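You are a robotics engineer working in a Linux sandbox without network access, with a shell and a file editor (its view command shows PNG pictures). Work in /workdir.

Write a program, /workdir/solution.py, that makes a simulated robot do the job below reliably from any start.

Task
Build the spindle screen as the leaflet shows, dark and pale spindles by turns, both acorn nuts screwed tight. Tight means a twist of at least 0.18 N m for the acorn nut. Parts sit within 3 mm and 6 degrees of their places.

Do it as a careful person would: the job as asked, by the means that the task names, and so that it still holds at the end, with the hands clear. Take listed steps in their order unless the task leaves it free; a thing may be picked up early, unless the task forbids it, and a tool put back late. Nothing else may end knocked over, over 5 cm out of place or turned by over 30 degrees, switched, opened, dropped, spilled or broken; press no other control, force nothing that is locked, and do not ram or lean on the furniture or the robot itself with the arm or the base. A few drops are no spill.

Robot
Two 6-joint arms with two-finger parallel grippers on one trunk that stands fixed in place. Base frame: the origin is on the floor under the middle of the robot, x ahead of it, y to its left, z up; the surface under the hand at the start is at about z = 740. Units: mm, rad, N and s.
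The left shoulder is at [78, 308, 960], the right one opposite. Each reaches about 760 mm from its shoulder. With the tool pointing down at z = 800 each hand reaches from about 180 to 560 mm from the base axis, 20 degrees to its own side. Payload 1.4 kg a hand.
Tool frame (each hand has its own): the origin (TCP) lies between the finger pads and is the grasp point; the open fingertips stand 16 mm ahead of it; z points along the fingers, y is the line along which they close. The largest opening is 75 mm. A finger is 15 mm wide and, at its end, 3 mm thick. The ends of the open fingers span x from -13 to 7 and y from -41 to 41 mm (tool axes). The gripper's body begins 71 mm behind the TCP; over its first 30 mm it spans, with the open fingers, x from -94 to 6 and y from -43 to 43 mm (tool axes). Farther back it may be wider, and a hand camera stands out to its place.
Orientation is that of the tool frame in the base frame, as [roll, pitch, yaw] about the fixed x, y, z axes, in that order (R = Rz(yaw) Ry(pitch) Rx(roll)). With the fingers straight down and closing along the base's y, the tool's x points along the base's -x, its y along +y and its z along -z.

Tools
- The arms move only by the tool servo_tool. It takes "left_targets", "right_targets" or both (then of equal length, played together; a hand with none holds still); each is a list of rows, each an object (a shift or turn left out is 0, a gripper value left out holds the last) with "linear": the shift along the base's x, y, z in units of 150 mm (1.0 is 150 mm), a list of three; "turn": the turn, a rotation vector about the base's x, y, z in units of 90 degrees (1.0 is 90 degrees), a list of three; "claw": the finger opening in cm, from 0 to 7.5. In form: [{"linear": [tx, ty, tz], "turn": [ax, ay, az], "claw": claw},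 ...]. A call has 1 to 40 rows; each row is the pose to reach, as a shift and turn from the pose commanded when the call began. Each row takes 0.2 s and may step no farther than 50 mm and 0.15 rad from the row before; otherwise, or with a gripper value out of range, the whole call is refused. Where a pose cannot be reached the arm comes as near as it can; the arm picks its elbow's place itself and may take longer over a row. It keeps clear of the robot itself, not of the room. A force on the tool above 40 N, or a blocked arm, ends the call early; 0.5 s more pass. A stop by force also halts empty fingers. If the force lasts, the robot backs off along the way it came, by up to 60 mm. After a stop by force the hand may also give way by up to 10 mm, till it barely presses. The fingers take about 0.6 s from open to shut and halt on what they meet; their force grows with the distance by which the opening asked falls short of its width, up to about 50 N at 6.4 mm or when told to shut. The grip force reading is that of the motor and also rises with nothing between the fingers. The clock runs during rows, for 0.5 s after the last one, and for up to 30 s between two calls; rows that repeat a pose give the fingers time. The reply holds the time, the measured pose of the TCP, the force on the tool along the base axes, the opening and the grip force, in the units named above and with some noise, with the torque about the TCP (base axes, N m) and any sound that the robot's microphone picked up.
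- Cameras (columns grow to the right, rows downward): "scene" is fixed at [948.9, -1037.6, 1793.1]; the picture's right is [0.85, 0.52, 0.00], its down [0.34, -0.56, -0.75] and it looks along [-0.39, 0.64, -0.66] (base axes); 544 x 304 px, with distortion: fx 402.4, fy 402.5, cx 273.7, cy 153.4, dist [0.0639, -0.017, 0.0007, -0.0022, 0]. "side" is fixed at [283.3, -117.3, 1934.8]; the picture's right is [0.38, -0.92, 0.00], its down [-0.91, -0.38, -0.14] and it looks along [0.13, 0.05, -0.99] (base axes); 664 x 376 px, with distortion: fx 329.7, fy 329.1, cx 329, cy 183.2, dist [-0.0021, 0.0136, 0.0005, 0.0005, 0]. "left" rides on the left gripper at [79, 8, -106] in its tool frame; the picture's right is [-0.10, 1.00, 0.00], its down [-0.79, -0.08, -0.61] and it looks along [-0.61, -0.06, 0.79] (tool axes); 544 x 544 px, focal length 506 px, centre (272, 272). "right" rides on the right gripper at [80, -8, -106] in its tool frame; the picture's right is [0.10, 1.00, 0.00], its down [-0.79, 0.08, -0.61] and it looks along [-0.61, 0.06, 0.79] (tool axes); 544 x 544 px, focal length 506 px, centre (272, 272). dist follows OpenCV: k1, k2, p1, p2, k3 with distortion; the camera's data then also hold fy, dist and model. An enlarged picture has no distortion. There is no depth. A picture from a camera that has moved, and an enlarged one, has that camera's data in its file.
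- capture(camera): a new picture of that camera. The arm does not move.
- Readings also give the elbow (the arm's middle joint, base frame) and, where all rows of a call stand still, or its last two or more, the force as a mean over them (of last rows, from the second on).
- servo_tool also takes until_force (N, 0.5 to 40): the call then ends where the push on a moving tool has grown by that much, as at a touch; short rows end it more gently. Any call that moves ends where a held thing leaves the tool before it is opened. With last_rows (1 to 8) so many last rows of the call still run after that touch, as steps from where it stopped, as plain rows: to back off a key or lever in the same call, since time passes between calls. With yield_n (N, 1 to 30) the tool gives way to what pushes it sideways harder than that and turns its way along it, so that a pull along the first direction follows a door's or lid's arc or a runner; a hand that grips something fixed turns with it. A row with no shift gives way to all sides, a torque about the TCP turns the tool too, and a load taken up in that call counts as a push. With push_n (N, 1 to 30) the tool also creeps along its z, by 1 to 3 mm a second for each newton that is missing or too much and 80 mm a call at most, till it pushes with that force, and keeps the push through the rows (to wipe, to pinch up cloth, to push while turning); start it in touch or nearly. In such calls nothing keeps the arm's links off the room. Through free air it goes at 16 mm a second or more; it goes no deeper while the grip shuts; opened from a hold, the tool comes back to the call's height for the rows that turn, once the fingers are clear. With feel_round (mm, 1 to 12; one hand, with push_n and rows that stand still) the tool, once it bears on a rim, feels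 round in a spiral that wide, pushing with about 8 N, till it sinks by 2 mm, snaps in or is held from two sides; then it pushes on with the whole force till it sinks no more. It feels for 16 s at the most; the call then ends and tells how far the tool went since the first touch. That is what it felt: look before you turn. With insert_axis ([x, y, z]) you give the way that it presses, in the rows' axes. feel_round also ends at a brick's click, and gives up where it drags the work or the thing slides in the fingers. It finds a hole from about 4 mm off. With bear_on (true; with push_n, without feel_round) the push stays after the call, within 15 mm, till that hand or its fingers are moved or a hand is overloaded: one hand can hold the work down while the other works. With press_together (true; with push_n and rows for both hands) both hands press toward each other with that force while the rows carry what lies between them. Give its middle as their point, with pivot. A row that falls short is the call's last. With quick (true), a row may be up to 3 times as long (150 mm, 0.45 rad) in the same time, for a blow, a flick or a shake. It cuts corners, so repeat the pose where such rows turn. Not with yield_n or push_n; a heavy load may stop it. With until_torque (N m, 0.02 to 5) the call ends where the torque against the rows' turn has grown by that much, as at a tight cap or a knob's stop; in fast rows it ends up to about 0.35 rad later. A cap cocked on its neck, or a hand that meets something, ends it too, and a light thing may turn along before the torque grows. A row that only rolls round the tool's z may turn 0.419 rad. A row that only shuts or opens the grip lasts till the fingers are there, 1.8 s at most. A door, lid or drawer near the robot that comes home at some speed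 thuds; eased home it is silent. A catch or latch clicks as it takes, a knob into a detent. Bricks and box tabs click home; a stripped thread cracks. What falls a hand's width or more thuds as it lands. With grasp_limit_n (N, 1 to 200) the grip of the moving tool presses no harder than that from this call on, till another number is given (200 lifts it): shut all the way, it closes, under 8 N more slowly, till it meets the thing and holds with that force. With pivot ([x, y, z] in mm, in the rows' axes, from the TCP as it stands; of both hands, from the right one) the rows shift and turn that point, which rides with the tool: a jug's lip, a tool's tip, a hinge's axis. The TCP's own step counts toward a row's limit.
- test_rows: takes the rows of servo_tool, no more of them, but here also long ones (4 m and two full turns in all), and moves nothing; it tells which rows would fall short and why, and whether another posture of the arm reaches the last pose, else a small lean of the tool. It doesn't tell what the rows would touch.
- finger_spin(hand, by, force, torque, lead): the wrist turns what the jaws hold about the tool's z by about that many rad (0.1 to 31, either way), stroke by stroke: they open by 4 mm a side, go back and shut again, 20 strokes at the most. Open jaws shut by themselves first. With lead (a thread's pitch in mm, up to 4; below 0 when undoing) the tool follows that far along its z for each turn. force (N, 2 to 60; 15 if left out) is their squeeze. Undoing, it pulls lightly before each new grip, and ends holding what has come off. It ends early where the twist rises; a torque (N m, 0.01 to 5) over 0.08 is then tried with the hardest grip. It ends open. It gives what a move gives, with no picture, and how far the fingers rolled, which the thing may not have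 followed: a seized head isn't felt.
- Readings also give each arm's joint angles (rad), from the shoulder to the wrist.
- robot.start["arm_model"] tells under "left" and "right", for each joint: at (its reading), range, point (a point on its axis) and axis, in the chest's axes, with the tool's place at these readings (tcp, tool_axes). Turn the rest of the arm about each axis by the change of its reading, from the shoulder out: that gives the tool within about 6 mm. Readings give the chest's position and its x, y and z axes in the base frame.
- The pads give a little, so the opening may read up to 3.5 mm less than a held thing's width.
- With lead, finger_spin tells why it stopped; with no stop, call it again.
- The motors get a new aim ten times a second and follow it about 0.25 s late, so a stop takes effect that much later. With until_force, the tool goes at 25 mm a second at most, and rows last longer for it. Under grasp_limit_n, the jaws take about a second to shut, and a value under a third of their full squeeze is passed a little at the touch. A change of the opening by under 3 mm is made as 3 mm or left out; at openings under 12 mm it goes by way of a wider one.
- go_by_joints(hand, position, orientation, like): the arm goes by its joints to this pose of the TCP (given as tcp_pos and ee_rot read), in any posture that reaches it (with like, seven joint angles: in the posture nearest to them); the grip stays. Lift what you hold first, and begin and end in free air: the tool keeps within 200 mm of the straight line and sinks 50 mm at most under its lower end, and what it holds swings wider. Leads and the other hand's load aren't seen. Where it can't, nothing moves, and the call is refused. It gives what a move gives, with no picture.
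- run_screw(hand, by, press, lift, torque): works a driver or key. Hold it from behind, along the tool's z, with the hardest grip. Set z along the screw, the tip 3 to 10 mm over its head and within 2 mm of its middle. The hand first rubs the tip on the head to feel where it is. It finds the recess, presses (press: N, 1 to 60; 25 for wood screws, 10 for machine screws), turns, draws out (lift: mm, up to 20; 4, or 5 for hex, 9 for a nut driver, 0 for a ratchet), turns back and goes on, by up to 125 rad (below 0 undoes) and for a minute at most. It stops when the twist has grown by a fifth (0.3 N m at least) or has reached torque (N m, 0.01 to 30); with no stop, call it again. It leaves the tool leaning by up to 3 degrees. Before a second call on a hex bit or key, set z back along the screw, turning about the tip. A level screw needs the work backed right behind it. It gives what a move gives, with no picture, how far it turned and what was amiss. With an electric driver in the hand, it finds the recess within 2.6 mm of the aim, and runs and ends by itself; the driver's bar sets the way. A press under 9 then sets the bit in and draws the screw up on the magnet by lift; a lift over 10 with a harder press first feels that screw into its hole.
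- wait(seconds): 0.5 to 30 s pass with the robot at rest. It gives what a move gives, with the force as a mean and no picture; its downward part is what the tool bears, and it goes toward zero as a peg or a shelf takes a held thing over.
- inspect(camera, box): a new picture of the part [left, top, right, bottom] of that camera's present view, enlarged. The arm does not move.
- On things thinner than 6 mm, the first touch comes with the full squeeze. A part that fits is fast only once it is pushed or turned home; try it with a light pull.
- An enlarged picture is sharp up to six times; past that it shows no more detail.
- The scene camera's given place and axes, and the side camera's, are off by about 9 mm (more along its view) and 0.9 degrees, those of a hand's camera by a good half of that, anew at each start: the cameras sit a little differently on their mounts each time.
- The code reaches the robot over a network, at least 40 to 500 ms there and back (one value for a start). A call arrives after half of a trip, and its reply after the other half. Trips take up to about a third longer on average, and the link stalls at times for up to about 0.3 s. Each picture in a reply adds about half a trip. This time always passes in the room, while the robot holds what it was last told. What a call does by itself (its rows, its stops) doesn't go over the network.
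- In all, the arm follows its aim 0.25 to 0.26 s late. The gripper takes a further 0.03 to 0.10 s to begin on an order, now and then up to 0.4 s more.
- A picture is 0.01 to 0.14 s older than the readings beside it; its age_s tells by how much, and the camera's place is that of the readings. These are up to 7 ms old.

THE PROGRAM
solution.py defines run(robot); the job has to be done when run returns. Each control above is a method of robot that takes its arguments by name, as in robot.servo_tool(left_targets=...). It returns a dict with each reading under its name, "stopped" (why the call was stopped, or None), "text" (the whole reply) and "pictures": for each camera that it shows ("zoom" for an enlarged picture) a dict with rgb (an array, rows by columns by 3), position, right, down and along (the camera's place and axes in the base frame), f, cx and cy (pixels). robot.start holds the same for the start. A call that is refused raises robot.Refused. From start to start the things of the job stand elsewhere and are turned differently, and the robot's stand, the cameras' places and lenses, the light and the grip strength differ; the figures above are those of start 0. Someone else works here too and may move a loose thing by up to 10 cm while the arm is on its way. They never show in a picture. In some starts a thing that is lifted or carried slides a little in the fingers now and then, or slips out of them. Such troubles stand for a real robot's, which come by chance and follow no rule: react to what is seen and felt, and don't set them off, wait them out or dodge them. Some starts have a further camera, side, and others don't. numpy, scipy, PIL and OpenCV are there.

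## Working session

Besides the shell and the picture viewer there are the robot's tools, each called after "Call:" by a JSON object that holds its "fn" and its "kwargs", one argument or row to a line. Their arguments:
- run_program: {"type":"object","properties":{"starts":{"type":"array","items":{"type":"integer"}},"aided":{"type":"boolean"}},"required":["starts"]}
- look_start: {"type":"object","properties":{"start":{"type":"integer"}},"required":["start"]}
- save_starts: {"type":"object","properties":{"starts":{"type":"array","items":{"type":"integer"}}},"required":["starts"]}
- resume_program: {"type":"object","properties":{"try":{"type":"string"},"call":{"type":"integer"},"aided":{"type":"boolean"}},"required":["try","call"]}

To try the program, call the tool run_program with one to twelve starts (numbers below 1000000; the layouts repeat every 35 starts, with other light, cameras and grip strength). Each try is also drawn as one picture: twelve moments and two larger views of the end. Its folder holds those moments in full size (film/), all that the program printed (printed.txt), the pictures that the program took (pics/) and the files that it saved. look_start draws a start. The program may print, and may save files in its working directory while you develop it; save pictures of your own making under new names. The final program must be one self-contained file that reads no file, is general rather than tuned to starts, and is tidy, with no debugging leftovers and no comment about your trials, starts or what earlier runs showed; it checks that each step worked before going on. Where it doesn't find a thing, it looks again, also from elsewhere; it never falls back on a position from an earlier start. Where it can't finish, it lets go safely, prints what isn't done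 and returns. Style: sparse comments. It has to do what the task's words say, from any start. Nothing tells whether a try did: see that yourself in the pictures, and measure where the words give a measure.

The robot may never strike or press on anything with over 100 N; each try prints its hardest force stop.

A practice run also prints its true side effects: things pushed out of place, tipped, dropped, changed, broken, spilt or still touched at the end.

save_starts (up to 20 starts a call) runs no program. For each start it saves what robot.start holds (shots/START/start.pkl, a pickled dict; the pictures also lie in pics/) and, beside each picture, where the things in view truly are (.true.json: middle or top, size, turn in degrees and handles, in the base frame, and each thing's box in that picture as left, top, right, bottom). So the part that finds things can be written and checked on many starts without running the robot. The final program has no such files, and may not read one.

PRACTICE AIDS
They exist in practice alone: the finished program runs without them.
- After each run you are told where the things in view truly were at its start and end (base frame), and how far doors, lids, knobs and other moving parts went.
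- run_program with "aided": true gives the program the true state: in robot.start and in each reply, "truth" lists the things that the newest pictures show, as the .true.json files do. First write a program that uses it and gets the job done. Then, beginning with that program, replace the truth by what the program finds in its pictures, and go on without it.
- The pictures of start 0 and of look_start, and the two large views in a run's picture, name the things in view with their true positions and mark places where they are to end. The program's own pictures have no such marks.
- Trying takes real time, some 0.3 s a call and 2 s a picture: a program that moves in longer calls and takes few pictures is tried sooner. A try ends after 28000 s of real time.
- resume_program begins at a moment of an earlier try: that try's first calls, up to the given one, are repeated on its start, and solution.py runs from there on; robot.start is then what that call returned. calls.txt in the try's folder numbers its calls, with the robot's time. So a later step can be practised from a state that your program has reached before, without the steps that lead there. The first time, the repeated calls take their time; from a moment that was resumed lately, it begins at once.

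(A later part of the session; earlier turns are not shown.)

```bash
cd /workdir; cat dev/src/5_motion.py; cat dev/wrap.py
```

```text
# ---------------------------------------------------------------- moving and looking

def gaps(poses, balls, parts, cloud, walls):
    """For each pose, the least gap from its balls and solid parts to a cloud of balls and to solid walls."""
    distance, nearest = cKDTree(cloud[:, :3]).query(balls[..., :3], 3)
    gap = (np.min([(distance - cloud[nearest, 3]).min(-1)] + [wall.distance(balls[..., :3]) for wall in walls], 0)
           - balls[..., 3]).min(1)
    for T, solid in parts:
        X = apply(poses @ T, solid.points)
        gap = np.min([gap] + [wall.distance(X).min(1) for wall in walls], 0)
        lo, hi = X.min(1), X.max(1)
        near = cloud[((cloud[:, :3] > lo.min(0) - 80) & (cloud[:, :3] < hi.max(0) + 80)).all(1)]
        pad = near[:, 3:] + 30
        k, j = np.nonzero(((near[:, :3] + pad > lo[:, None]) & (near[:, :3] - pad < hi[:, None])).all(2))
        if len(k):
            back = inv(poses @ T)[k]
            local = np.einsum("nab,nb->na", back[:, :3, :3], near[j, :3]) + back[:, :3, 3]
            np.minimum.at(gap, k, solid.distance(local) - near[j, 3])
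    return gap


class Motion(World):
    """Moves that keep clear of what the world holds, and pictures that keep it up to date."""

    def __init__(self, robot):
        super().__init__(robot.start)
        self.robot = robot
        self.sizes = {name: np.array(picture["rgb"].shape[1::-1]) for name, picture in robot.start["pictures"].items()}
        self.wide = {name: View(name, robot.start["pictures"][name], camera) for name, camera in self.cameras.items()}

    def other(self, arm):
        return self.arms[arm is self.arms[0]]

    def call(self, control, **arguments):
        reply = getattr(self.robot, control)(**arguments)
        for arm in self.arms:
            arm.update(reply)
        return reply

    def send(self, commands, claw=None, **options):
        """Plays commanded poses, one a row. Gives whether they all ran."""
        count = max(len(poses) for poses in commands.values())
        for first in range(0, count, 24):
            rows, last = {}, {}
            for arm, poses in commands.items():
                poses = [poses[min(k, len(poses) - 1)] for k in range(first, min(first + 24, count))]
                changes = [difference(arm.command, T) for T in poses]
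                rows[arm.name + "_targets"] = [{"linear": list(c[:3] / 150), "turn": list(c[3:] / (np.pi / 2)),
                                                **({} if claw is None else {"claw": claw / 10})} for c in changes]
                last[arm] = poses[-1]
            reply = self.call("servo_tool", **rows, **options)
            halted = bool(reply["stopped"]) or "short by" in reply["text"]
            for arm in commands:
                arm.command = arm.reading if halted else last[arm]
            self.check_holds()
            if halted:
                return False
        return True

    def check_holds(self):
        for arm in self.arms:
            if arm.held and arm.opening < 4:
                body, arm.held = arm.held, None
                self.forget(body)
                self.claw([arm], 40)
                raise Trouble(f"the {body.name} slipped out of the fingers")

    def forget(self, body):
        body.place(None, body.world(), np.zeros(6))
        body.known = False

    def follow(self, paths, claw=None, step=22.0, free=True, **options):
        """Takes tools through true poses, in step. In free air, notes how far they rest from their commands."""
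        commands = {arm: [arm.command] for arm in paths}
        for stage in zip(*paths.values()):
            goals = {arm: shifted(arm.reading_for(T), arm.lag) for arm, T in zip(paths, stage)}
            count = int(max(way(commands[arm][-1], T) for arm, T in goals.items()) / step) + 1
            for arm, T in goals.items():
                commands[arm] += between(commands[arm][-1], T, count)
        done = self.send({arm: poses[claw is None:] + poses[-1:] for arm, poses in commands.items()}, claw, **options)
        for arm in paths if done and free else ():
            arm.lag = difference(arm.reading, arm.command)
        return done

    def nudge(self, arm, shift, step=8.0, **options):
        poses = line(arm.command, pose(shift) @ arm.command, step)
        return self.send({arm: poses + poses[-1:]}, **options)

    def claw(self, arms, opening, **options):
        self.send({arm: [arm.command] * 2 for arm in arms}, opening, **options)

    def steer(self, goals, point=(0, 0, 0), turn=(0, 0, 0), drop=False, **options):
        """Takes up part of the way to true poses; with friction in the joints, all of it would overshoot."""
        commands = {}
        for arm, goal in goals.items():
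            T = arm.world()
            lever = T[:3, :3] @ point
            shift = (apply(goal, point) - apply(T, point)) * (0.6, 0.6, 1 if drop else 0.7)
            spin = difference(T, goal)[3:] * turn
            poses = line(arm.command, shifted(arm.command, np.r_[shift - np.cross(spin, lever), spin]), 9)
            commands[arm] = poses + poses[-1:]
        return self.send(commands, **options)

    def settle(self, arm, goal, within=1.2, tries=5):
        for k in range(tries):
            off = difference(arm.world(), goal)
            askew = norm(off[3:]) > 1.2 * DEG
            if norm(off[:3]) < within and not askew or not self.steer({arm: goal}, turn=0.6 * askew):
                break
        return norm(difference(arm.world(), goal)[:3])

    def obstacles(self, arm, ignore=(), alone=False):
        clouds = [body.cloud() + (0, 0, 0, 10 * isinstance(body.parent, Arm)) for body in self.bodies
                  if body.present() and body.parent is not arm and body not in ignore]
        for body, height in [(self.plinth, ROD_TOP)] + [(rack, 90) for rack in self.racks.values()]:
            if not body.known:
                clouds.append(np.array([(x, y, TABLE + height - 25, 25) for x in range(330, 700, 30) for y in range(-570, 571, 30)]))
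        if not alone:
            clouds.append(self.other(arm).cloud() + (0, 0, 0, 8))
        return np.vstack(clouds + [TRUNK.cloud])

    def room(self, arm, poses, cloud, opening=None, load=None, floor=0.0):
        """For each tool pose, the least gap to anything and how far inside the arm's reach it lies."""
        poses = np.asarray(poses)
        reach, links = arm.reach(poses)
        hand = [(pose(), solid) for solid in (arm.fingers if opening is None else fingers_at(opening)) + [PALM]]
        carried = [(load.T, solid) for solid in load.solids] if load else []
        gap = gaps(poses, np.concatenate([links[:, 3:], arm.hand_balls(poses)], 1), hand + carried, cloud,
                   TRUNK.solids + [Box((-2000, -2000, 0), (2000, 2000, TABLE + floor))])
        # The robot keeps clear of its own body by its readings.
        near = poses[:, 0, 3] < 370
        if near.any():
            read = arm.reading_for(poses[near])
            gap[near] = np.minimum(gap[near], gaps(read, arm.hand_balls(read), hand, GUARD.cloud, GUARD.solids))
        return np.minimum(gap, 25), reach

    def route(self, arm, goal, ignore=(), wanted=14.0):
        """A clear path: straight out from the start, through joint space, straight in to the goal."""
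        start, cloud = arm.world(), self.obstacles(arm, ignore)
        (first, last), (start_reach, goal_reach) = self.room(arm, [start, goal], cloud, load=arm.held)
        least_reach = min(3, start_reach - 1, goal_reach - 1)

        def clear(path):
            if not path:
                return True
            gap, reach = self.room(arm, path, cloud, load=arm.held)
            p = np.array(path)[:, :3, 3]
            need = np.minimum(first + 0.12 * norm(p - start[:3, 3], axis=1),
                              last + 0.12 * norm(p - goal[:3, 3], axis=1))
            return (gap >= np.minimum(wanted, need - 2)).all() and (reach >= least_reach).all()

        def doors(T):
            ways = [raised(T, 25), backed(T, 45), raised(T, 60), backed(raised(T, 25), 70), raised(T, 110), backed(T, 130)]
            return [[T]] + [[T] + path for way in ways if clear(path := line(T, way, 12))]

        exits, entries = doors(start), doors(goal)
        pairs = sorted(itertools.product(exits, entries), key=lambda pair: len(pair[0]) + len(pair[1]))
        for k in range(len(pairs) + 150):
            out, back = pairs[k] if k < len(pairs) else pairs[self.random.integers(len(pairs))]
            postures = [arm.posture(out[-1]), arm.posture(back[-1])]
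            if k >= len(pairs):
                via = np.average(postures, 0, self.random.uniform(0.1, 1, 2))
                via += self.random.normal((0, -0.2, -0.15, 0.1, 0, 0), (0.3, 0.25, 0.25, 0.3, 0.2, 0.3))
                postures.insert(1, np.clip(via, LOWEST + 0.1, HIGHEST - 0.1))
            middle = [T for a, b in zip(postures, postures[1:]) for T in arm.sweep(a, b)]
            if clear(middle[::3]) and clear(middle):
                return out[1:] + out[1:][-1:] + middle + back[:0:-1] + back[:1]
        return None

    def travel(self, arm, goal, ignore=(), opening=None):
        """Goes to a pose. The fingers narrow before the way, and widen after it."""
        if opening is not None and opening < arm.opening - 3:
            self.claw([arm], opening)
        path = self.route(arm, goal, ignore)
        if path is None and not self.is_parked(self.other(arm)) and not self.other(arm).held:
            self.park(self.other(arm))
            path = self.route(arm, goal, ignore)
        path = path or self.route(arm, goal, ignore, 7.0)
        if path is None:
            raise Trouble(f"no clear way for the {arm.name} arm")
        self.go_along(arm, path)
        if opening is not None and opening > arm.opening + 3:
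            self.claw([arm], opening)

    def go_along(self, arm, path):
        """Follows a path, and backs off along it if stopped."""
        passed = [arm.world()] + path
        if not self.follow({arm: path}):
            k = np.argmin([way(arm.world(), T) for T in passed])
            self.follow({arm: passed[max(k - 6, 0):k + 1][::-1]})
            raise Trouble(f"the {arm.name} arm was stopped on its way")

    @staticmethod
    def rest_pose(arm):
        return tool_pose((200, arm.side * 560, 1000), arm.side * 1.1, 0.2)

    def is_parked(self, arm):
        return norm(difference(arm.world(), self.rest_pose(arm))[:3]) < 60

    def park(self, arm):
        if not self.is_parked(arm):
            if not arm.held and arm.squeeze > 10 and arm.opening > 4:
                self.claw([arm], min(arm.opening + 18, 75))
            path = self.route(arm, self.rest_pose(arm)) or self.route(arm, self.rest_pose(arm), wanted=5.0)
            if path is None:
                raise Trouble(f"the {arm.name} arm can't get clear")
            self.go_along(arm, path)

    def stand_clear(self):
        """Parks the empty hands; one may have to go before the other can."""
        empty = [arm for arm in self.arms if not arm.held]
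        for arm in empty:
            with suppress(Trouble):
                self.park(arm)
        for arm in empty:
            self.park(arm)

    def snap(self, arm):
        picture = self.robot.capture(camera=arm.name)["pictures"][arm.name]
        arm.read(camera_pose(picture) @ inv(arm.mount))
        return View(arm.name, picture, arm.camera)

    def zoom(self, name, points):
        u = self.wide[name].project(np.array(points, float))[0]
        lo, hi = np.clip(u.min(0), 0, self.sizes[name] - 20), np.clip(u.max(0), 20, self.sizes[name])
        picture = self.robot.inspect(camera=name, box=[int(v) for v in (*lo, *hi)])["pictures"]["zoom"]
        return View(name, picture, self.cameras[name])

    def look(self, arm):
        view = self.snap(arm)
        if not arm.calibrated and arm.opening > 70:
            arm.calibrated = self.calibrate_camera(arm, view)
        return self.study(view) if all(body.known for body in self.bodies) else self.explore(view)

    def viewpoint(self, arm, point, distance, turn=0.0, slope=50.0, alone=False):
        """A tool pose whose camera sees the point, from about that far, that way round and that steeply."""
        ray = np.array([-np.sin(30 * DEG), 0, np.cos(30 * DEG)])
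        poses, costs = [], []
        for far, swing, lean in itertools.product((1, 1.2, 1.45, 1.8, 2.3), range(-100, 101, 20), range(-20, 51, 10)):
            T = tool_pose((0, 0, 0), arm.bearing(point) + swing * DEG, lean * DEG)
            T[:3, 3] = point - T[:3, :3] @ (far * distance * ray + arm.mount[:3, 3])
            poses.append(T)
            costs.append(3 * np.log(far) + abs(swing - turn) / 40 + abs(60 - lean - slope) / 25)
        poses, costs = np.array(poses), np.array(costs)
        k = arm.reach(poses)[0] > 12
        k &= ~TRUNK.platform.hides(apply(poses, arm.mount[None, :3, 3])[:, 0], point - (20, 0, 0))
        gap = self.room(arm, poses[k], self.obstacles(arm, alone=alone), 75, arm.held)[0] if k.any() else [0]
        return poses[k][np.argmin(costs[k] + 100 * (gap < 22))] if max(gap) >= 22 else None

    def look_at(self, arm, point, distance=260.0, turn=0.0, slope=50.0):
        T = None if arm.held else self.viewpoint(arm, point, distance, turn, slope, alone=not self.other(arm).held)
        if T is None:
            return {}
        if self.room(arm, [T], self.obstacles(arm), 75)[0][0] < 20:
            self.park(self.other(arm))
        self.travel(arm, T, opening=75)
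        return self.look(arm)
"""dev wrapper: logging, overlays, checkpoints"""
import sys,os,copy,traceback,io; sys.path.insert(0,'/workdir/dev')
from util import *
import main as M
class Rec:
    def __init__(s,robot): s.r=robot; s.start=robot.start; s.Refused=robot.Refused; s.n=0; s.t=0; s.truth=None
    def __getattr__(s,name):
        f=getattr(s.r,name)
        def g(**k):
            s.n+=1; r=f(**k); s.t=r.get('time',s.t); s.truth=r.get('truth') or s.truth
            if r.get('stopped') or 'short by' in r['text'] or name not in('servo_tool','capture','inspect','test_rows'): note('!!',name,r.get('stopped'),[l for l in r['text'].split('\n') if not l.startswith(('left_','right_','chest','time'))])
            elif any(x in r['text'] for x in('thud','click','crack','sound','heard')): note('SOUND',[l for l in r['text'].split('\n') if not l.startswith(('left_','right_','chest','time'))])
            return r
        return g
REC=None; LOG=None; T0=time.time(); NP=[0]
def fmt(v):
    if isinstance(v,(float,np.floating)): return '%.2f'%v
    if isinstance(v,np.ndarray) and v.shape==(6,): return '%s %s'%(v[:3].round(1),np.degrees(v[3:]).round(1))
    if isinstance(v,np.ndarray): return str(v.round(1))
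    if isinstance(v,Body): return v.name
    return str(v)
def note(*a):
    line='[%d %.0fs] '%(REC.n if REC else 0,REC.t if REC else 0)+' '.join(fmt(v) for v in a)
    if LOG: LOG.write(line+'\n'); LOG.flush()
    else: print(line)
M.note=note
def dump(w,path,extra=None):
    r=w.robot; w.robot=None; wide=w.wide
    try: pickle.dump((w,extra),open(path,'wb'))
    finally: w.robot=r
def slim(view):
    return dict(name=view.name,png=cv2.imencode('.png',view.rgb)[1],f=view.f,cx=view.centre[0],cy=view.centre[1])
def load(path):
    w,p=pickle.load(open(path,'rb'))
    if isinstance(p,dict) and 'png' in p:
        cam=w.cameras[p['name']] if p['name'] in w.cameras else w.arms[p['name']=='right'].camera
        return w,View(p['name'],{**p,'rgb':cv2.imdecode(p['png'],1)},cam)
    return w,p
def instrument(keep=True):
    os.makedirs('ov',exist_ok=True); depth=[0]
    def wrapm(name):
        f=getattr(World,name)
        def g(w,view,*a,**k):
            if depth[0]: return f(w,view,*a,**k)
            NP[0]+=1; n=NP[0]; t=time.process_time()
            if keep: dump(w,'ov/%03d.pkl'%n,slim(view))
            C=view.camera.world(); depth[0]=1
            try: th=f(w,view,*a,**k)
            finally: depth[0]=0
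            d=difference(C,view.camera.world())
            note('  pic',n,view.name,name,'%.1fs'%(time.process_time()-t),'jump %.1f %.1f'%(np.linalg.norm(d[:3]),np.degrees(np.linalg.norm(d[3:]))),'n',len(th),'bad',[b.name for b in th if not th[b]])
            cv2.imwrite('ov/%03d.jpg'%n,overlay(w,view,th,text='%d %s'%(n,view.name))[...,::-1],[1,88])
            return th
        setattr(World,name,g)
    wrapm('study'); wrapm('explore')
def begin(robot,keep=True,resume=None):
    global REC,LOG
    REC=Rec(robot); LOG=open('log.txt','w'); instrument(keep)
    if resume:
        w,n=pickle.load(open(resume,'rb')); w.robot=REC; REC.n=n
        for a in w.arms: a.update(robot.start); a.__dict__.setdefault("calibrated",True)
    else: w=M.Builder(REC)
    return w
def checkpoint(w,name):
    dump(w,'ck_%s.pkl'%name,REC.n); note('CHECKPOINT',name,REC.n)
def guarded(f):
    try: f()
    except Exception: note('CRASH',traceback.format_exc()); print(traceback.format_exc()[-600:])
    note('END real %.0fs cpu %.0fs'%(time.time()-T0,time.process_time()))
```

```bash
cd /workdir; sed -n 1,400p dev/src/6_job.py
```

```text
# ---------------------------------------------------------------- taking and placing

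class Grips:
    """The ways to hold one kind of part: tool poses in its frame, with a cost for each."""

    def __init__(self, width, turns, ways):
        self.width, self.opening = width, width + 16
        self.turns = np.array([flat(0, 0, 2 * np.pi * k / turns, 0) for k in range(turns)])
        self.poses = self.turns @ np.array([tool_pose(at, 0, lean * DEG) for at, lean, _ in ways])[:, None]
        self.costs = np.array([[cost] for _, _, cost in ways])


RAIL_WAYS = [((x, 0, 21), lean, abs(x) / 20 + abs(lean - 10) / 25) for x in range(-63, 64, 21) for lean in range(-20, 51, 10)]
SPINDLE_GRIPS = Grips(15, 24, [((0, 0, z), lean, abs(lean - 25) / 30 + (z - 44) / 15)
                               for z in (44, 58) for lean in range(-30, 61, 10)])
ROD_GRIPS = Grips(10, 24, [((0, 0, z), lean, abs(lean - 40) / 15 + (z - 130) / 40)
                           for z in (130, 145, 160, 175) for lean in range(10, 61, 10)])
GRIPS = {"dark spindle": SPINDLE_GRIPS, "pale spindle": SPINDLE_GRIPS,
         "nut": Grips(27, 24, [((0, 0, 21), lean, abs(lean - 10) / 20) for lean in range(-40, 51, 10)]),
         "pierced rail": Grips(26, 2, RAIL_WAYS), "inlaid rail": Grips(34, 2, RAIL_WAYS)}


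def is_rail(body):
    return "rail" in body.name


class Handling(Motion):
    """Takes parts up, and sets them down or into their seats."""

    failures = 0

    def worth(self, arm, poses, opening, ignore=(), rises=(0, 25), sight=None):
        """How freely the hand can work at these poses; not at all below zero."""
        shape, poses = poses.shape[:-2], poses.reshape(-1, 4, 4)
        worth = np.min([arm.reach(raised(poses, rise))[0] for rise in rises], 0) / 3
        cloud = self.obstacles(arm, ignore, alone=True)
        for rise in rises:
            k = worth > 0
            if k.any():
                worth[k] = np.minimum(worth[k], 2 * self.room(arm, raised(poses[k], rise), cloud, opening, floor=-3)[0] - 3)
        worth = np.minimum(worth, 10) * (1 - 0.07 * np.abs(arm.posture(poses)[:, 5]))
        if sight is not None:
            eyes = apply(raised(poses, 30), arm.mount[None, :3, 3])[:, 0]
            worth *= np.where(TRUNK.platform.hides(eyes, sight - (12, 0, 0)), 0.05, 1)
        return (worth * self.random.uniform(1 - 0.3 * min(self.failures, 2), 1, len(worth))).reshape(shape)

    def plan(self, bodies, site, rises=(0, 25)):
        """The arm, part and tool pose that best bring one of these parts to the site, if any can."""
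        grips, best, choice = GRIPS[bodies[0].name], -99, None
        for arm in self.arms:
            there = self.worth(arm, site @ grips.poses, grips.opening, bodies[:1] * (len(bodies) == 1), rises).max(1)
            useful = np.flatnonzero(there > 0)
            for body in bodies if len(useful) and not arm.held else ():
                sources = body.world() @ grips.poses[useful]
                here = self.worth(arm, sources, grips.opening, [body], sight=body.at(0, 0, 15))
                least = np.minimum(here, there[useful, None])
                merit = np.where(least > 0, least + 0.1 * (here + there[useful, None]) - grips.costs[useful], -99)
                if merit.max() > best:
                    best, choice = merit.max(), (arm, body, sources.reshape(-1, 4, 4)[merit.argmax()])
        note("plan", bodies[0], best, choice and (choice[0].name, (inv(choice[1].world()) @ choice[2])[:3, 2:].T.ravel().round(2).tolist()))
        return choice

    def target(self, arm, site, rises=(0, 25)):
        """The best tool pose that has the held part at the site."""
        grips = GRIPS[arm.held.name]
        poses = site @ grips.turns @ inv(arm.held.T)
        worth = self.worth(arm, poses, grips.opening, rises=rises)
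        return poses[worth.argmax()] if worth.max() > -3 else None

    def door(self, arm, T, ignore, opening):
        """A pose from which the hand can slide straight to T."""
        doors = [backed(raised(T, 15), 35), raised(T, 45), backed(T, 45), T @ pose((35, 0, -25)), raised(T, 25), backed(T, 25)]
        cloud, merits = self.obstacles(arm, ignore, alone=True), []
        for k, door in enumerate(doors):
            gap, reach = self.room(arm, line(T, door, 8), cloud, opening, floor=-3)
            merits.append(min(gap.min(), reach.min() / 2, 8) + 0.1 * min(gap[-1], 14) - 0.3 * k)
        return doors[np.argmax(merits)]

    def make_way(self, arm, stance):
        if self.room(arm, [stance, raised(stance, 60)], self.other(arm).cloud() + (0, 0, 0, 50), floor=-99)[0].min() < 20:
            self.park(self.other(arm))

    def close_in(self, arm, body, stance, opening, ignore):
        """Brings the fingers to a pose on a part, looking twice on the way."""
        known_at, door = body.world(), self.door(arm, stance, ignore, opening)
        self.travel(arm, door, opening=opening)
        for share in (0.6, 1):
            there = self.look(arm)
            change = body.world() @ inv(known_at)
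            goal = change @ stance if is_rail(body) else pose(apply(change, stance[:3, 3]), stance[:3, :3])
            note("seen", there.get(body), body.doubt(arm, (0, 0, 20)), difference(stance, goal))
            if way(stance, goal) > 15:
                raise Trouble(f"the {body.name} has been moved")
            if not there.get(body, self.failures) and self.failures < 3:
                raise Trouble(f"the {body.name} is not where it was", body)
            if not self.follow({arm: [shifted(goal, (1 - share) * difference(stance, door))]}, step=10):
                raise Trouble(f"the hand was stopped at the {body.name}", body)
        off = self.settle(arm, goal)
        note("settled", off, difference(arm.world(), goal))
        if off > 5:
            raise Trouble(f"the hand does not get to the {body.name}", body)

    def take(self, arm, body, stance):
        grips, root = GRIPS[body.name], body.root()
        self.make_way(arm, stance)
        self.close_in(arm, body, stance, grips.opening, [body])
        self.claw([arm], 0, grasp_limit_n=200)
        note("opening", arm.opening, arm.force)
        if abs(arm.opening - grips.width) > 4.5:
            self.claw([arm], grips.opening)
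            raise Trouble(f"the fingers missed the {body.name}", body)
        arm.held = body
        body.attach(arm)
        self.centre_in_fingers(body)
        if root is not body:
            self.jostle(root)
        self.look(arm)
        start = arm.world()
        for rise in (6, 13, 24):
            self.steer({arm: raised(start, rise)}, body.T[:3, 3], drop=True)
        note("lifted", difference(start, arm.world()), arm.force, arm.opening)

    @staticmethod
    def jostle(body):
        body.root().loosen(spread(0.7, 0, 0, 0.25))

    def centre_in_fingers(self, body):
        """Shut fingers bring a part midway between their pads and square to them."""
        T = body.T
        if is_rail(body):
            R = rot(np.cross(T[:3, 1] * np.sign(T[1, 1]), (0, 1, 0)))
        else:
            R = rot(np.cross(T[:3, 2], T[:3, 2] * (1, 0, 1)))
        body.T = pose((R @ T[:3, 3]) * (1, 0, 1), R @ T[:3, :3])
        body.loosen(spread(0.4, 0.5, 0.7, 0.3) * (1 + 10 * norm(rotvec(R))))

    def aim(self, arm, site, tool):
        """The tool pose, near the given one, that has the held part at the site."""
        T = tool @ arm.held.T
        if is_rail(arm.held):
            R = site[:3, :3] @ rot(np.pi * UP * (site[:3, 0] @ T[:3, 0] < 0))
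        else:
            axis = np.cross(T[:3, 2], site[:3, 2])
            R = rot(unit(axis) * np.arctan2(norm(axis), T[:3, 2] @ site[:3, 2])) @ T[:3, :3]
        return pose(site[:3, 3], R) @ inv(arm.held.T)

    def miss(self, arm, goal):
        """How far the held part's foot or ends are beside and above where the goal has them."""
        points = apply(arm.held.T, [(x, 0, 0) for x in ((-ROD_X, ROD_X) if is_rail(arm.held) else (0,))])
        off = apply(arm.world(), points) - apply(goal, points)
        return norm(off[:, :2], axis=1).max(), off[:, 2].mean()

    def descend(self, arm, goal, height, level=False):
        turn = 0.6 if level else 0.5 * is_rail(arm.held) * (np.abs(arm.held.world()[:3, 1]) + UP)
        self.steer({arm: raised(goal, height)}, arm.held.T[:3, 3], turn, drop=True)
        note("   down", height, *self.miss(arm, goal), arm.force)

    def let_go(self, arm, holder, place, sd):
        body, arm.held = arm.held, None
        body.put(holder, place, sd)
        self.claw([arm], GRIPS[body.name].opening)
        self.follow({arm: [self.door(arm, arm.world(), [body], arm.opening)]}, step=10)

    def set_down(self, arm, site, stance):
        body = arm.held
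        self.make_way(arm, stance)
        self.travel(arm, raised(stance, 26))
        self.look(arm)
        goal = self.aim(arm, site, stance)
        for height in (18, 9):
            self.descend(arm, goal, height, level=True)
        idle = arm.force[2]
        for _ in range(8):
            if self.miss(arm, goal)[1] > -2 and arm.force[2] - idle < 5:
                self.nudge(arm, -3.5 * UP)
        note("set down", *self.miss(arm, goal), arm.force)
        self.let_go(arm, None, flat(*body.at()[:2], yaw_of(body.world())), spread(2, 0.05, 0.03, 0.7))
        if not self.look(arm).get(body):
            raise Trouble(f"the {body.name} is not where it was put", body)

    def watch(self, arm, holder, turns):
        """Looks at the held part and at what it goes into; the other hand looks, too, where the part hides that."""
        body, helper = arm.held, self.other(arm)
        before = body.T
        looks = [self.look(arm)]
        for turn in turns if "spindle" not in body.name else ():
            ends = [body.at(x, 0, -15) for x in ((-ROD_X, ROD_X) if is_rail(body) else (0,))]
            looks.append(self.look_at(helper, max(ends, key=lambda p: p[1] * helper.side), 200, turn * helper.side, 25))
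        note("in hand", difference(before, body.T), "doubt", body.doubt(holder, (ROD_X * is_rail(body), 0, 0)))
        if turns and not any(there.get(kin) for there in looks for kin in self.family(holder.root())):
            raise Trouble(f"the {holder.name} is not where it was", holder.root())
        if not any(there.get(body) for there in looks):
            raise Trouble(f"the {body.name} has moved in the fingers", body)

    def insert(self, arm, holder, seat, stance, mouth):
        """Lowers the held part into its seat, which it enters at the height of the mouth. Gives the height left."""
        body = arm.held
        allowed = 2.0 if is_rail(body) else 1.3

        def goal():
            return self.aim(arm, holder.world() @ seat, stance)

        aside, height = self.miss(arm, goal())
        if is_rail(body) and aside < 4 and height < mouth:
            return self.press_home(arm, goal(), height, arm.force[2])
        self.make_way(arm, stance)
        self.travel(arm, raised(goal(), mouth + 19))
        for attempt in range(5):
            self.watch(arm, holder, (-60, 10) if attempt == 0 else (-50 + 20 * attempt,))
            if way(arm.world(), raised(goal(), mouth + 19)) > 40:
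                raise Trouble(f"the {holder.name} has been moved")
            for _ in range(2):
                if norm(difference(arm.world(), goal())[3:]) > 1.2 * DEG or self.miss(arm, goal())[0] > 4:
                    self.descend(arm, goal(), mouth + 19, level=True)
            self.descend(arm, goal(), mouth + 13)
            self.descend(arm, goal(), mouth + 8)
            self.watch(arm, holder, ())
            for above in (3.5, 3, 2.5):
                self.descend(arm, goal(), mouth + above)
                aside, height = self.miss(arm, goal())
                if aside < allowed or height < mouth + 1:
                    break
            if aside < allowed:
                idle, inside = arm.force[2], mouth - min(4.5, mouth / 2)
                for _ in range(12):
                    if height > inside and arm.force[2] - idle < 4.5:
                        self.nudge(arm, np.r_[0, 0, -4 if height > mouth + 1 else -2.5])
                        height = self.miss(arm, goal())[1]
                        note("   push", *self.miss(arm, goal()), arm.force)
                if height <= inside:
                    return self.press_home(arm, goal(), height, idle)
                note("MISSED")
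                self.jostle(holder)
            self.descend(arm, goal(), mouth + 19)
        raise Trouble(f"the {body.name} does not go in")

    def press_home(self, arm, goal, height, idle):
        """Pushes an entered part down; where it catches on a ledge, shakes it from side to side."""
        shakes = 0
        for _ in range(45):
            caught = arm.force[2] - idle > 7
            if height < -1 or caught and (height < 3 or shakes == 4):
                break
            if caught:
                shakes += 1
                ways = [rot(k * 45 * DEG * UP) @ (sign * (2.5 + 0.7 * shakes), 0, 1) for k in (0, 2, 1, 3) for sign in (1, -1)]
                self.send({arm: [pose(shift) @ arm.command for shift in ways for _ in range(2)] + [arm.command] * 2})
                note("   SHAKE", *self.miss(arm, goal), arm.force)
            elif height > 34:
                self.descend(arm, goal, max(height - 12, 28))
            else:
                self.nudge(arm, -4 * UP)
                note("   home", *self.miss(arm, goal), arm.force)
            height = self.miss(arm, goal)[1]
        self.nudge(arm, 3 * UP)
        note("   left", height)
        return height


# ---------------------------------------------------------------- making room

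class Arranging(Handling):
    """Brings the plinth to where both hands can work on it, and the loose parts out of its way."""

    @staticmethod
    def footprint(body, poses):
        return Grid.cover(apply(T, body.points) for T in poses)

    def free_table(self, bodies, keep_out=False):
        """For each cell, how far it is from these bodies and from the table's edge."""
        taken = Grid.cover(apply(body.world(), body.points) for body in bodies if body.present())
        return np.minimum(Grid.distance(taken | keep_out), Grid.distance(~self.table_top()) + 8)

    @staticmethod
    def gap_at(free, body, poses):
        x, y = body.points[:, :2].max(0)
        rim = [(a, b, 0) for a in np.linspace(-x, x, int(x / 8) + 2) for b in np.linspace(-y, y, int(y / 12) + 2)]
        return Grid.read(free, apply(np.array(poses), rim)).min(1)

    def stow(self, body, keep_out=False):
        """Puts a rail or a nut down where it is out of the way and easy to take up."""
        free = self.free_table([other for other in self.loose if other is not body and other.parent is None], keep_out)
        here, holder = body.world(), next((arm for arm in self.arms if arm.held is body), None)
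        yaws = yaw_of(here) + wrap(np.arange(60, 121, 6) * DEG - yaw_of(here), np.pi) if is_rail(body) else [0]
        sites = np.array([flat(x, y, yaw) for x in range(240, 490, 8) for y in range(-460, 461, 20) for yaw in yaws])
        gap, (x, y) = self.gap_at(free, body, sites), sites[:, :2, 3].T
        cost = (np.hypot(x - here[0, 3], y - here[1, 3]) / 150 + np.maximum(36 - gap, 0) / 6 + np.maximum(270 - x, 0) / 30
                + (np.abs(y) / 200 + 3 * np.abs(sites[:, 0, 0]) if is_rail(body) else 0) + 99 * (gap < 18))
        for _ in range(12):
            k = cost.argmin()
            if cost[k] > 90:
                break
            cost += 3 * (np.hypot(x - x[k], y - y[k]) < 60)
            if not holder and (choice := self.plan([body], sites[k])):
                self.take(*choice)
                holder = choice[0]
            if holder and (stance := self.target(holder, sites[k])) is not None:
                note("STOW", body, sites[k][:2, 3], np.degrees(yaw_of(sites[k])), gap[k])
                return self.set_down(holder, sites[k], stance)
        raise Trouble(f"there is no place for the {body.name}")

    def clear_away(self, keep_out, spared=None):
        for body in sorted([self.pierced, self.inlaid, *self.nuts], key=lambda body: (is_rail(body), body.at()[0])):
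            if body.parent is None and body is not spared and self.gap_at(Grid.distance(keep_out), body, [body.world()])[0] < 14:
                self.stow(body, keep_out)

    def draw_out(self, rail):
        """Hooks shut fingers behind a rail that lies too close to the robot's platform, and pulls it forward."""
        out = rail.world()[:3, 1] * np.sign(rail.world()[0, 1])
        pull = (240 - rail.at()[0]) * out
        self.clear_away(self.footprint(rail, line(rail.world(), pose(pull + 12 * out) @ rail.world())), rail)
        tilts, poses = np.arange(10, 51, 10) * DEG, []
        for tilt, turn, lean in itertools.product(tilts, (0, np.pi), (0, 15 * DEG)):
            behind = rail.points[:, 1].max() + 7 * np.tan(tilt) + 4.5 / np.cos(tilt) + 1.5
            tip = pose(rail.at(0, 0, RAIL_HEIGHT - 7) - behind * out, rot(np.cross(UP, out) * tilt))
            poses.append(tip @ tool_pose((0, 0, 0), yaw_of(rail.world()) + turn, lean) @ pose((0, 0, -16)))
        worth = np.array([self.worth(arm, np.array(poses), 0, [rail], (0,)) for arm in self.arms]) - np.repeat(tilts, 4) * 4
        side, k = np.unravel_index(worth.argmax(), worth.shape)
        arm = self.arms[side]
        note("DRAW", arm.name, k, worth.max())
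        self.make_way(arm, poses[k])
        self.close_in(arm, rail, poses[k], 0, [])
        self.follow({arm: line(arm.world(), pose(pull + 3 * out - 2 * UP) @ arm.world(), 5)}, free=False)
        note("   drawn", arm.force)
        rail.put(None, pose(pull) @ rail.world(), spread(5, 0.05, 0.03, 3))
        upright = pose(arm.world()[:3, 3] + 50 * UP + 25 * out, rot(np.cross(out, UP) * tilts[k // 4]) @ poses[k][:3, :3])
        self.follow({arm: [pose(-6 * out) @ arm.world(), pose(15 * UP - 6 * out) @ arm.world(), upright]}, step=10)
        if not self.confirm(rail):
            raise Trouble("the rail is not where it was drawn to", rail)
        note("   now", rail.at(), np.degrees(yaw_of(rail.T)))

    def strain(self, sites):
        """By how many mm these places of the plinth are too far for comfort."""
        sites, limits = np.array(sites), []
        for arm in self.arms:
            rods, holes = (norm(apply(sites, [(-x, 0, 0), (x, 0, 0)])[..., :2] - arm.foot[:2, 3], axis=2) for x in (ROD_X, HOLES[-1]))
            limits += [rods.min(1) - 440, holes.max(1) - 625]
        return np.max(limits + [sites[:, 0, 3] - 462, 200 * np.abs(sites[:, 0, 0]) - 70], 0)

    def rod_stance(self, arm, x, path):
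        """A grip on a rod that serves all along the plinth's path."""
        grips = pose((x, 0, 0)) @ ROD_GRIPS.poses
        worth = self.worth(arm, path[0] @ grips, 32)
        for T in (path[len(path) // 2], path[-1]):
            worth[worth > 0] = np.minimum(worth[worth > 0], self.worth(arm, T @ grips[worth > 0], 32, self.family(self.plinth)))
            if worth.max() <= 0:
                return None
        return grips.reshape(-1, 4, 4)[np.where(worth > 0, worth - ROD_GRIPS.costs, -99).argmax()]

    @staticmethod
    def arms_apart(path, holds):
        for T in path if len(holds) == 2 else ():
            a, b = (arm.link_balls(T @ grip) for arm, grip in holds.items())
            if (norm(a[:, None, :3] - b[:, :3], axis=2) - a[:, 3:] - b[:, 3]).min() < 75:
                return False
        return True

    def best_path(self, paths, costs, rods):
        """The cheapest of the plinth's paths that keeps off the racks and that the hands can follow."""
        fixed = self.free_table(self.racks.values())
        movable = [self.free_table([body]) for body in self.loose[1:] if body.parent is None and body not in self.racks.values()]
        least = min(10, self.gap_at(fixed, self.plinth, paths[0][:1])[0] - 3)
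        for k, path in enumerate(paths):
            gap = self.gap_at(fixed, self.plinth, path)
            costs[k] += (max(40 - gap[-1], 0) * 2 + 999 * (gap.min() < least)
                         + sum(12 * (self.gap_at(free, self.plinth, path[-1:])[0] < 28) for free in movable))
        for _ in range(10):
            k = np.argmin(costs)
            if costs[k] < 900:
                holds = {arm: self.rod_stance(arm, x, paths[k]) for arm, x in rods(k).items()}
                if all(grip is not None for grip in holds.values()) and self.arms_apart(paths[k], holds):
                    return paths[k], holds
                costs += 40 * np.array([way(path[-1], paths[k][-1]) < 50 for path in paths])
        return None

    def plan_carry(self):
        here = self.plinth.world()
        yaws = yaw_of(here) + wrap(np.arange(75, 106, 5) * DEG - yaw_of(here), np.pi)
        sites = np.array([flat(x, y, yaw) for x in range(360, 461, 10) for y in range(-120, 121, 15) for yaw in yaws])
        sites = sites[self.strain(sites) < -3]
        costs = np.maximum(self.strain(sites), -25) + 40 * np.abs(sites[:, 0, 0]) + np.array([way(here, T) for T in sites]) / 8
        return self.best_path([[here] + between(here, T, 8) for T in sites], costs,
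                              lambda k: {arm: ROD_X * arm.side * np.sign(sites[k][1, 0]) for arm in self.arms})

    def plan_drag(self):
        """With one rod out of reach, the plinth is pulled by the other, and trails."""
        here = self.plinth.world()
        x = -ROD_X * np.sign(here[0, 0])
        paths, costs, arms = [], [], []
        for arm, end in itertools.product(self.arms, itertools.product(range(290, 470, 20), range(0, 280, 20))):
            path, tail = [here], apply(here, (-1.1 * x, 0, 0))
            for rod in np.linspace(apply(here, (x, 0, 0)), (end[0], end[1] * arm.side, TABLE), 13)[1:]:
                ahead = unit(rod - tail)
                tail = rod - 2.1 * ROD_X * ahead
                path.append(flat(*(rod - ROD_X * ahead)[:2], np.arctan2(ahead[1] * x, ahead[0] * x)))
            far = norm(apply(path[-1], (-x, 0, 0))[:2] - self.other(arm).foot[:2, 3])
            paths, costs, arms = paths + [path], costs + [max(far - 560, 0) + way(here, path[-1]) / 10], arms + [arm]
        return self.best_path(paths, np.array(costs), lambda k: {arms[k]: x})

    def bring_plinth(self, slack=8):
```

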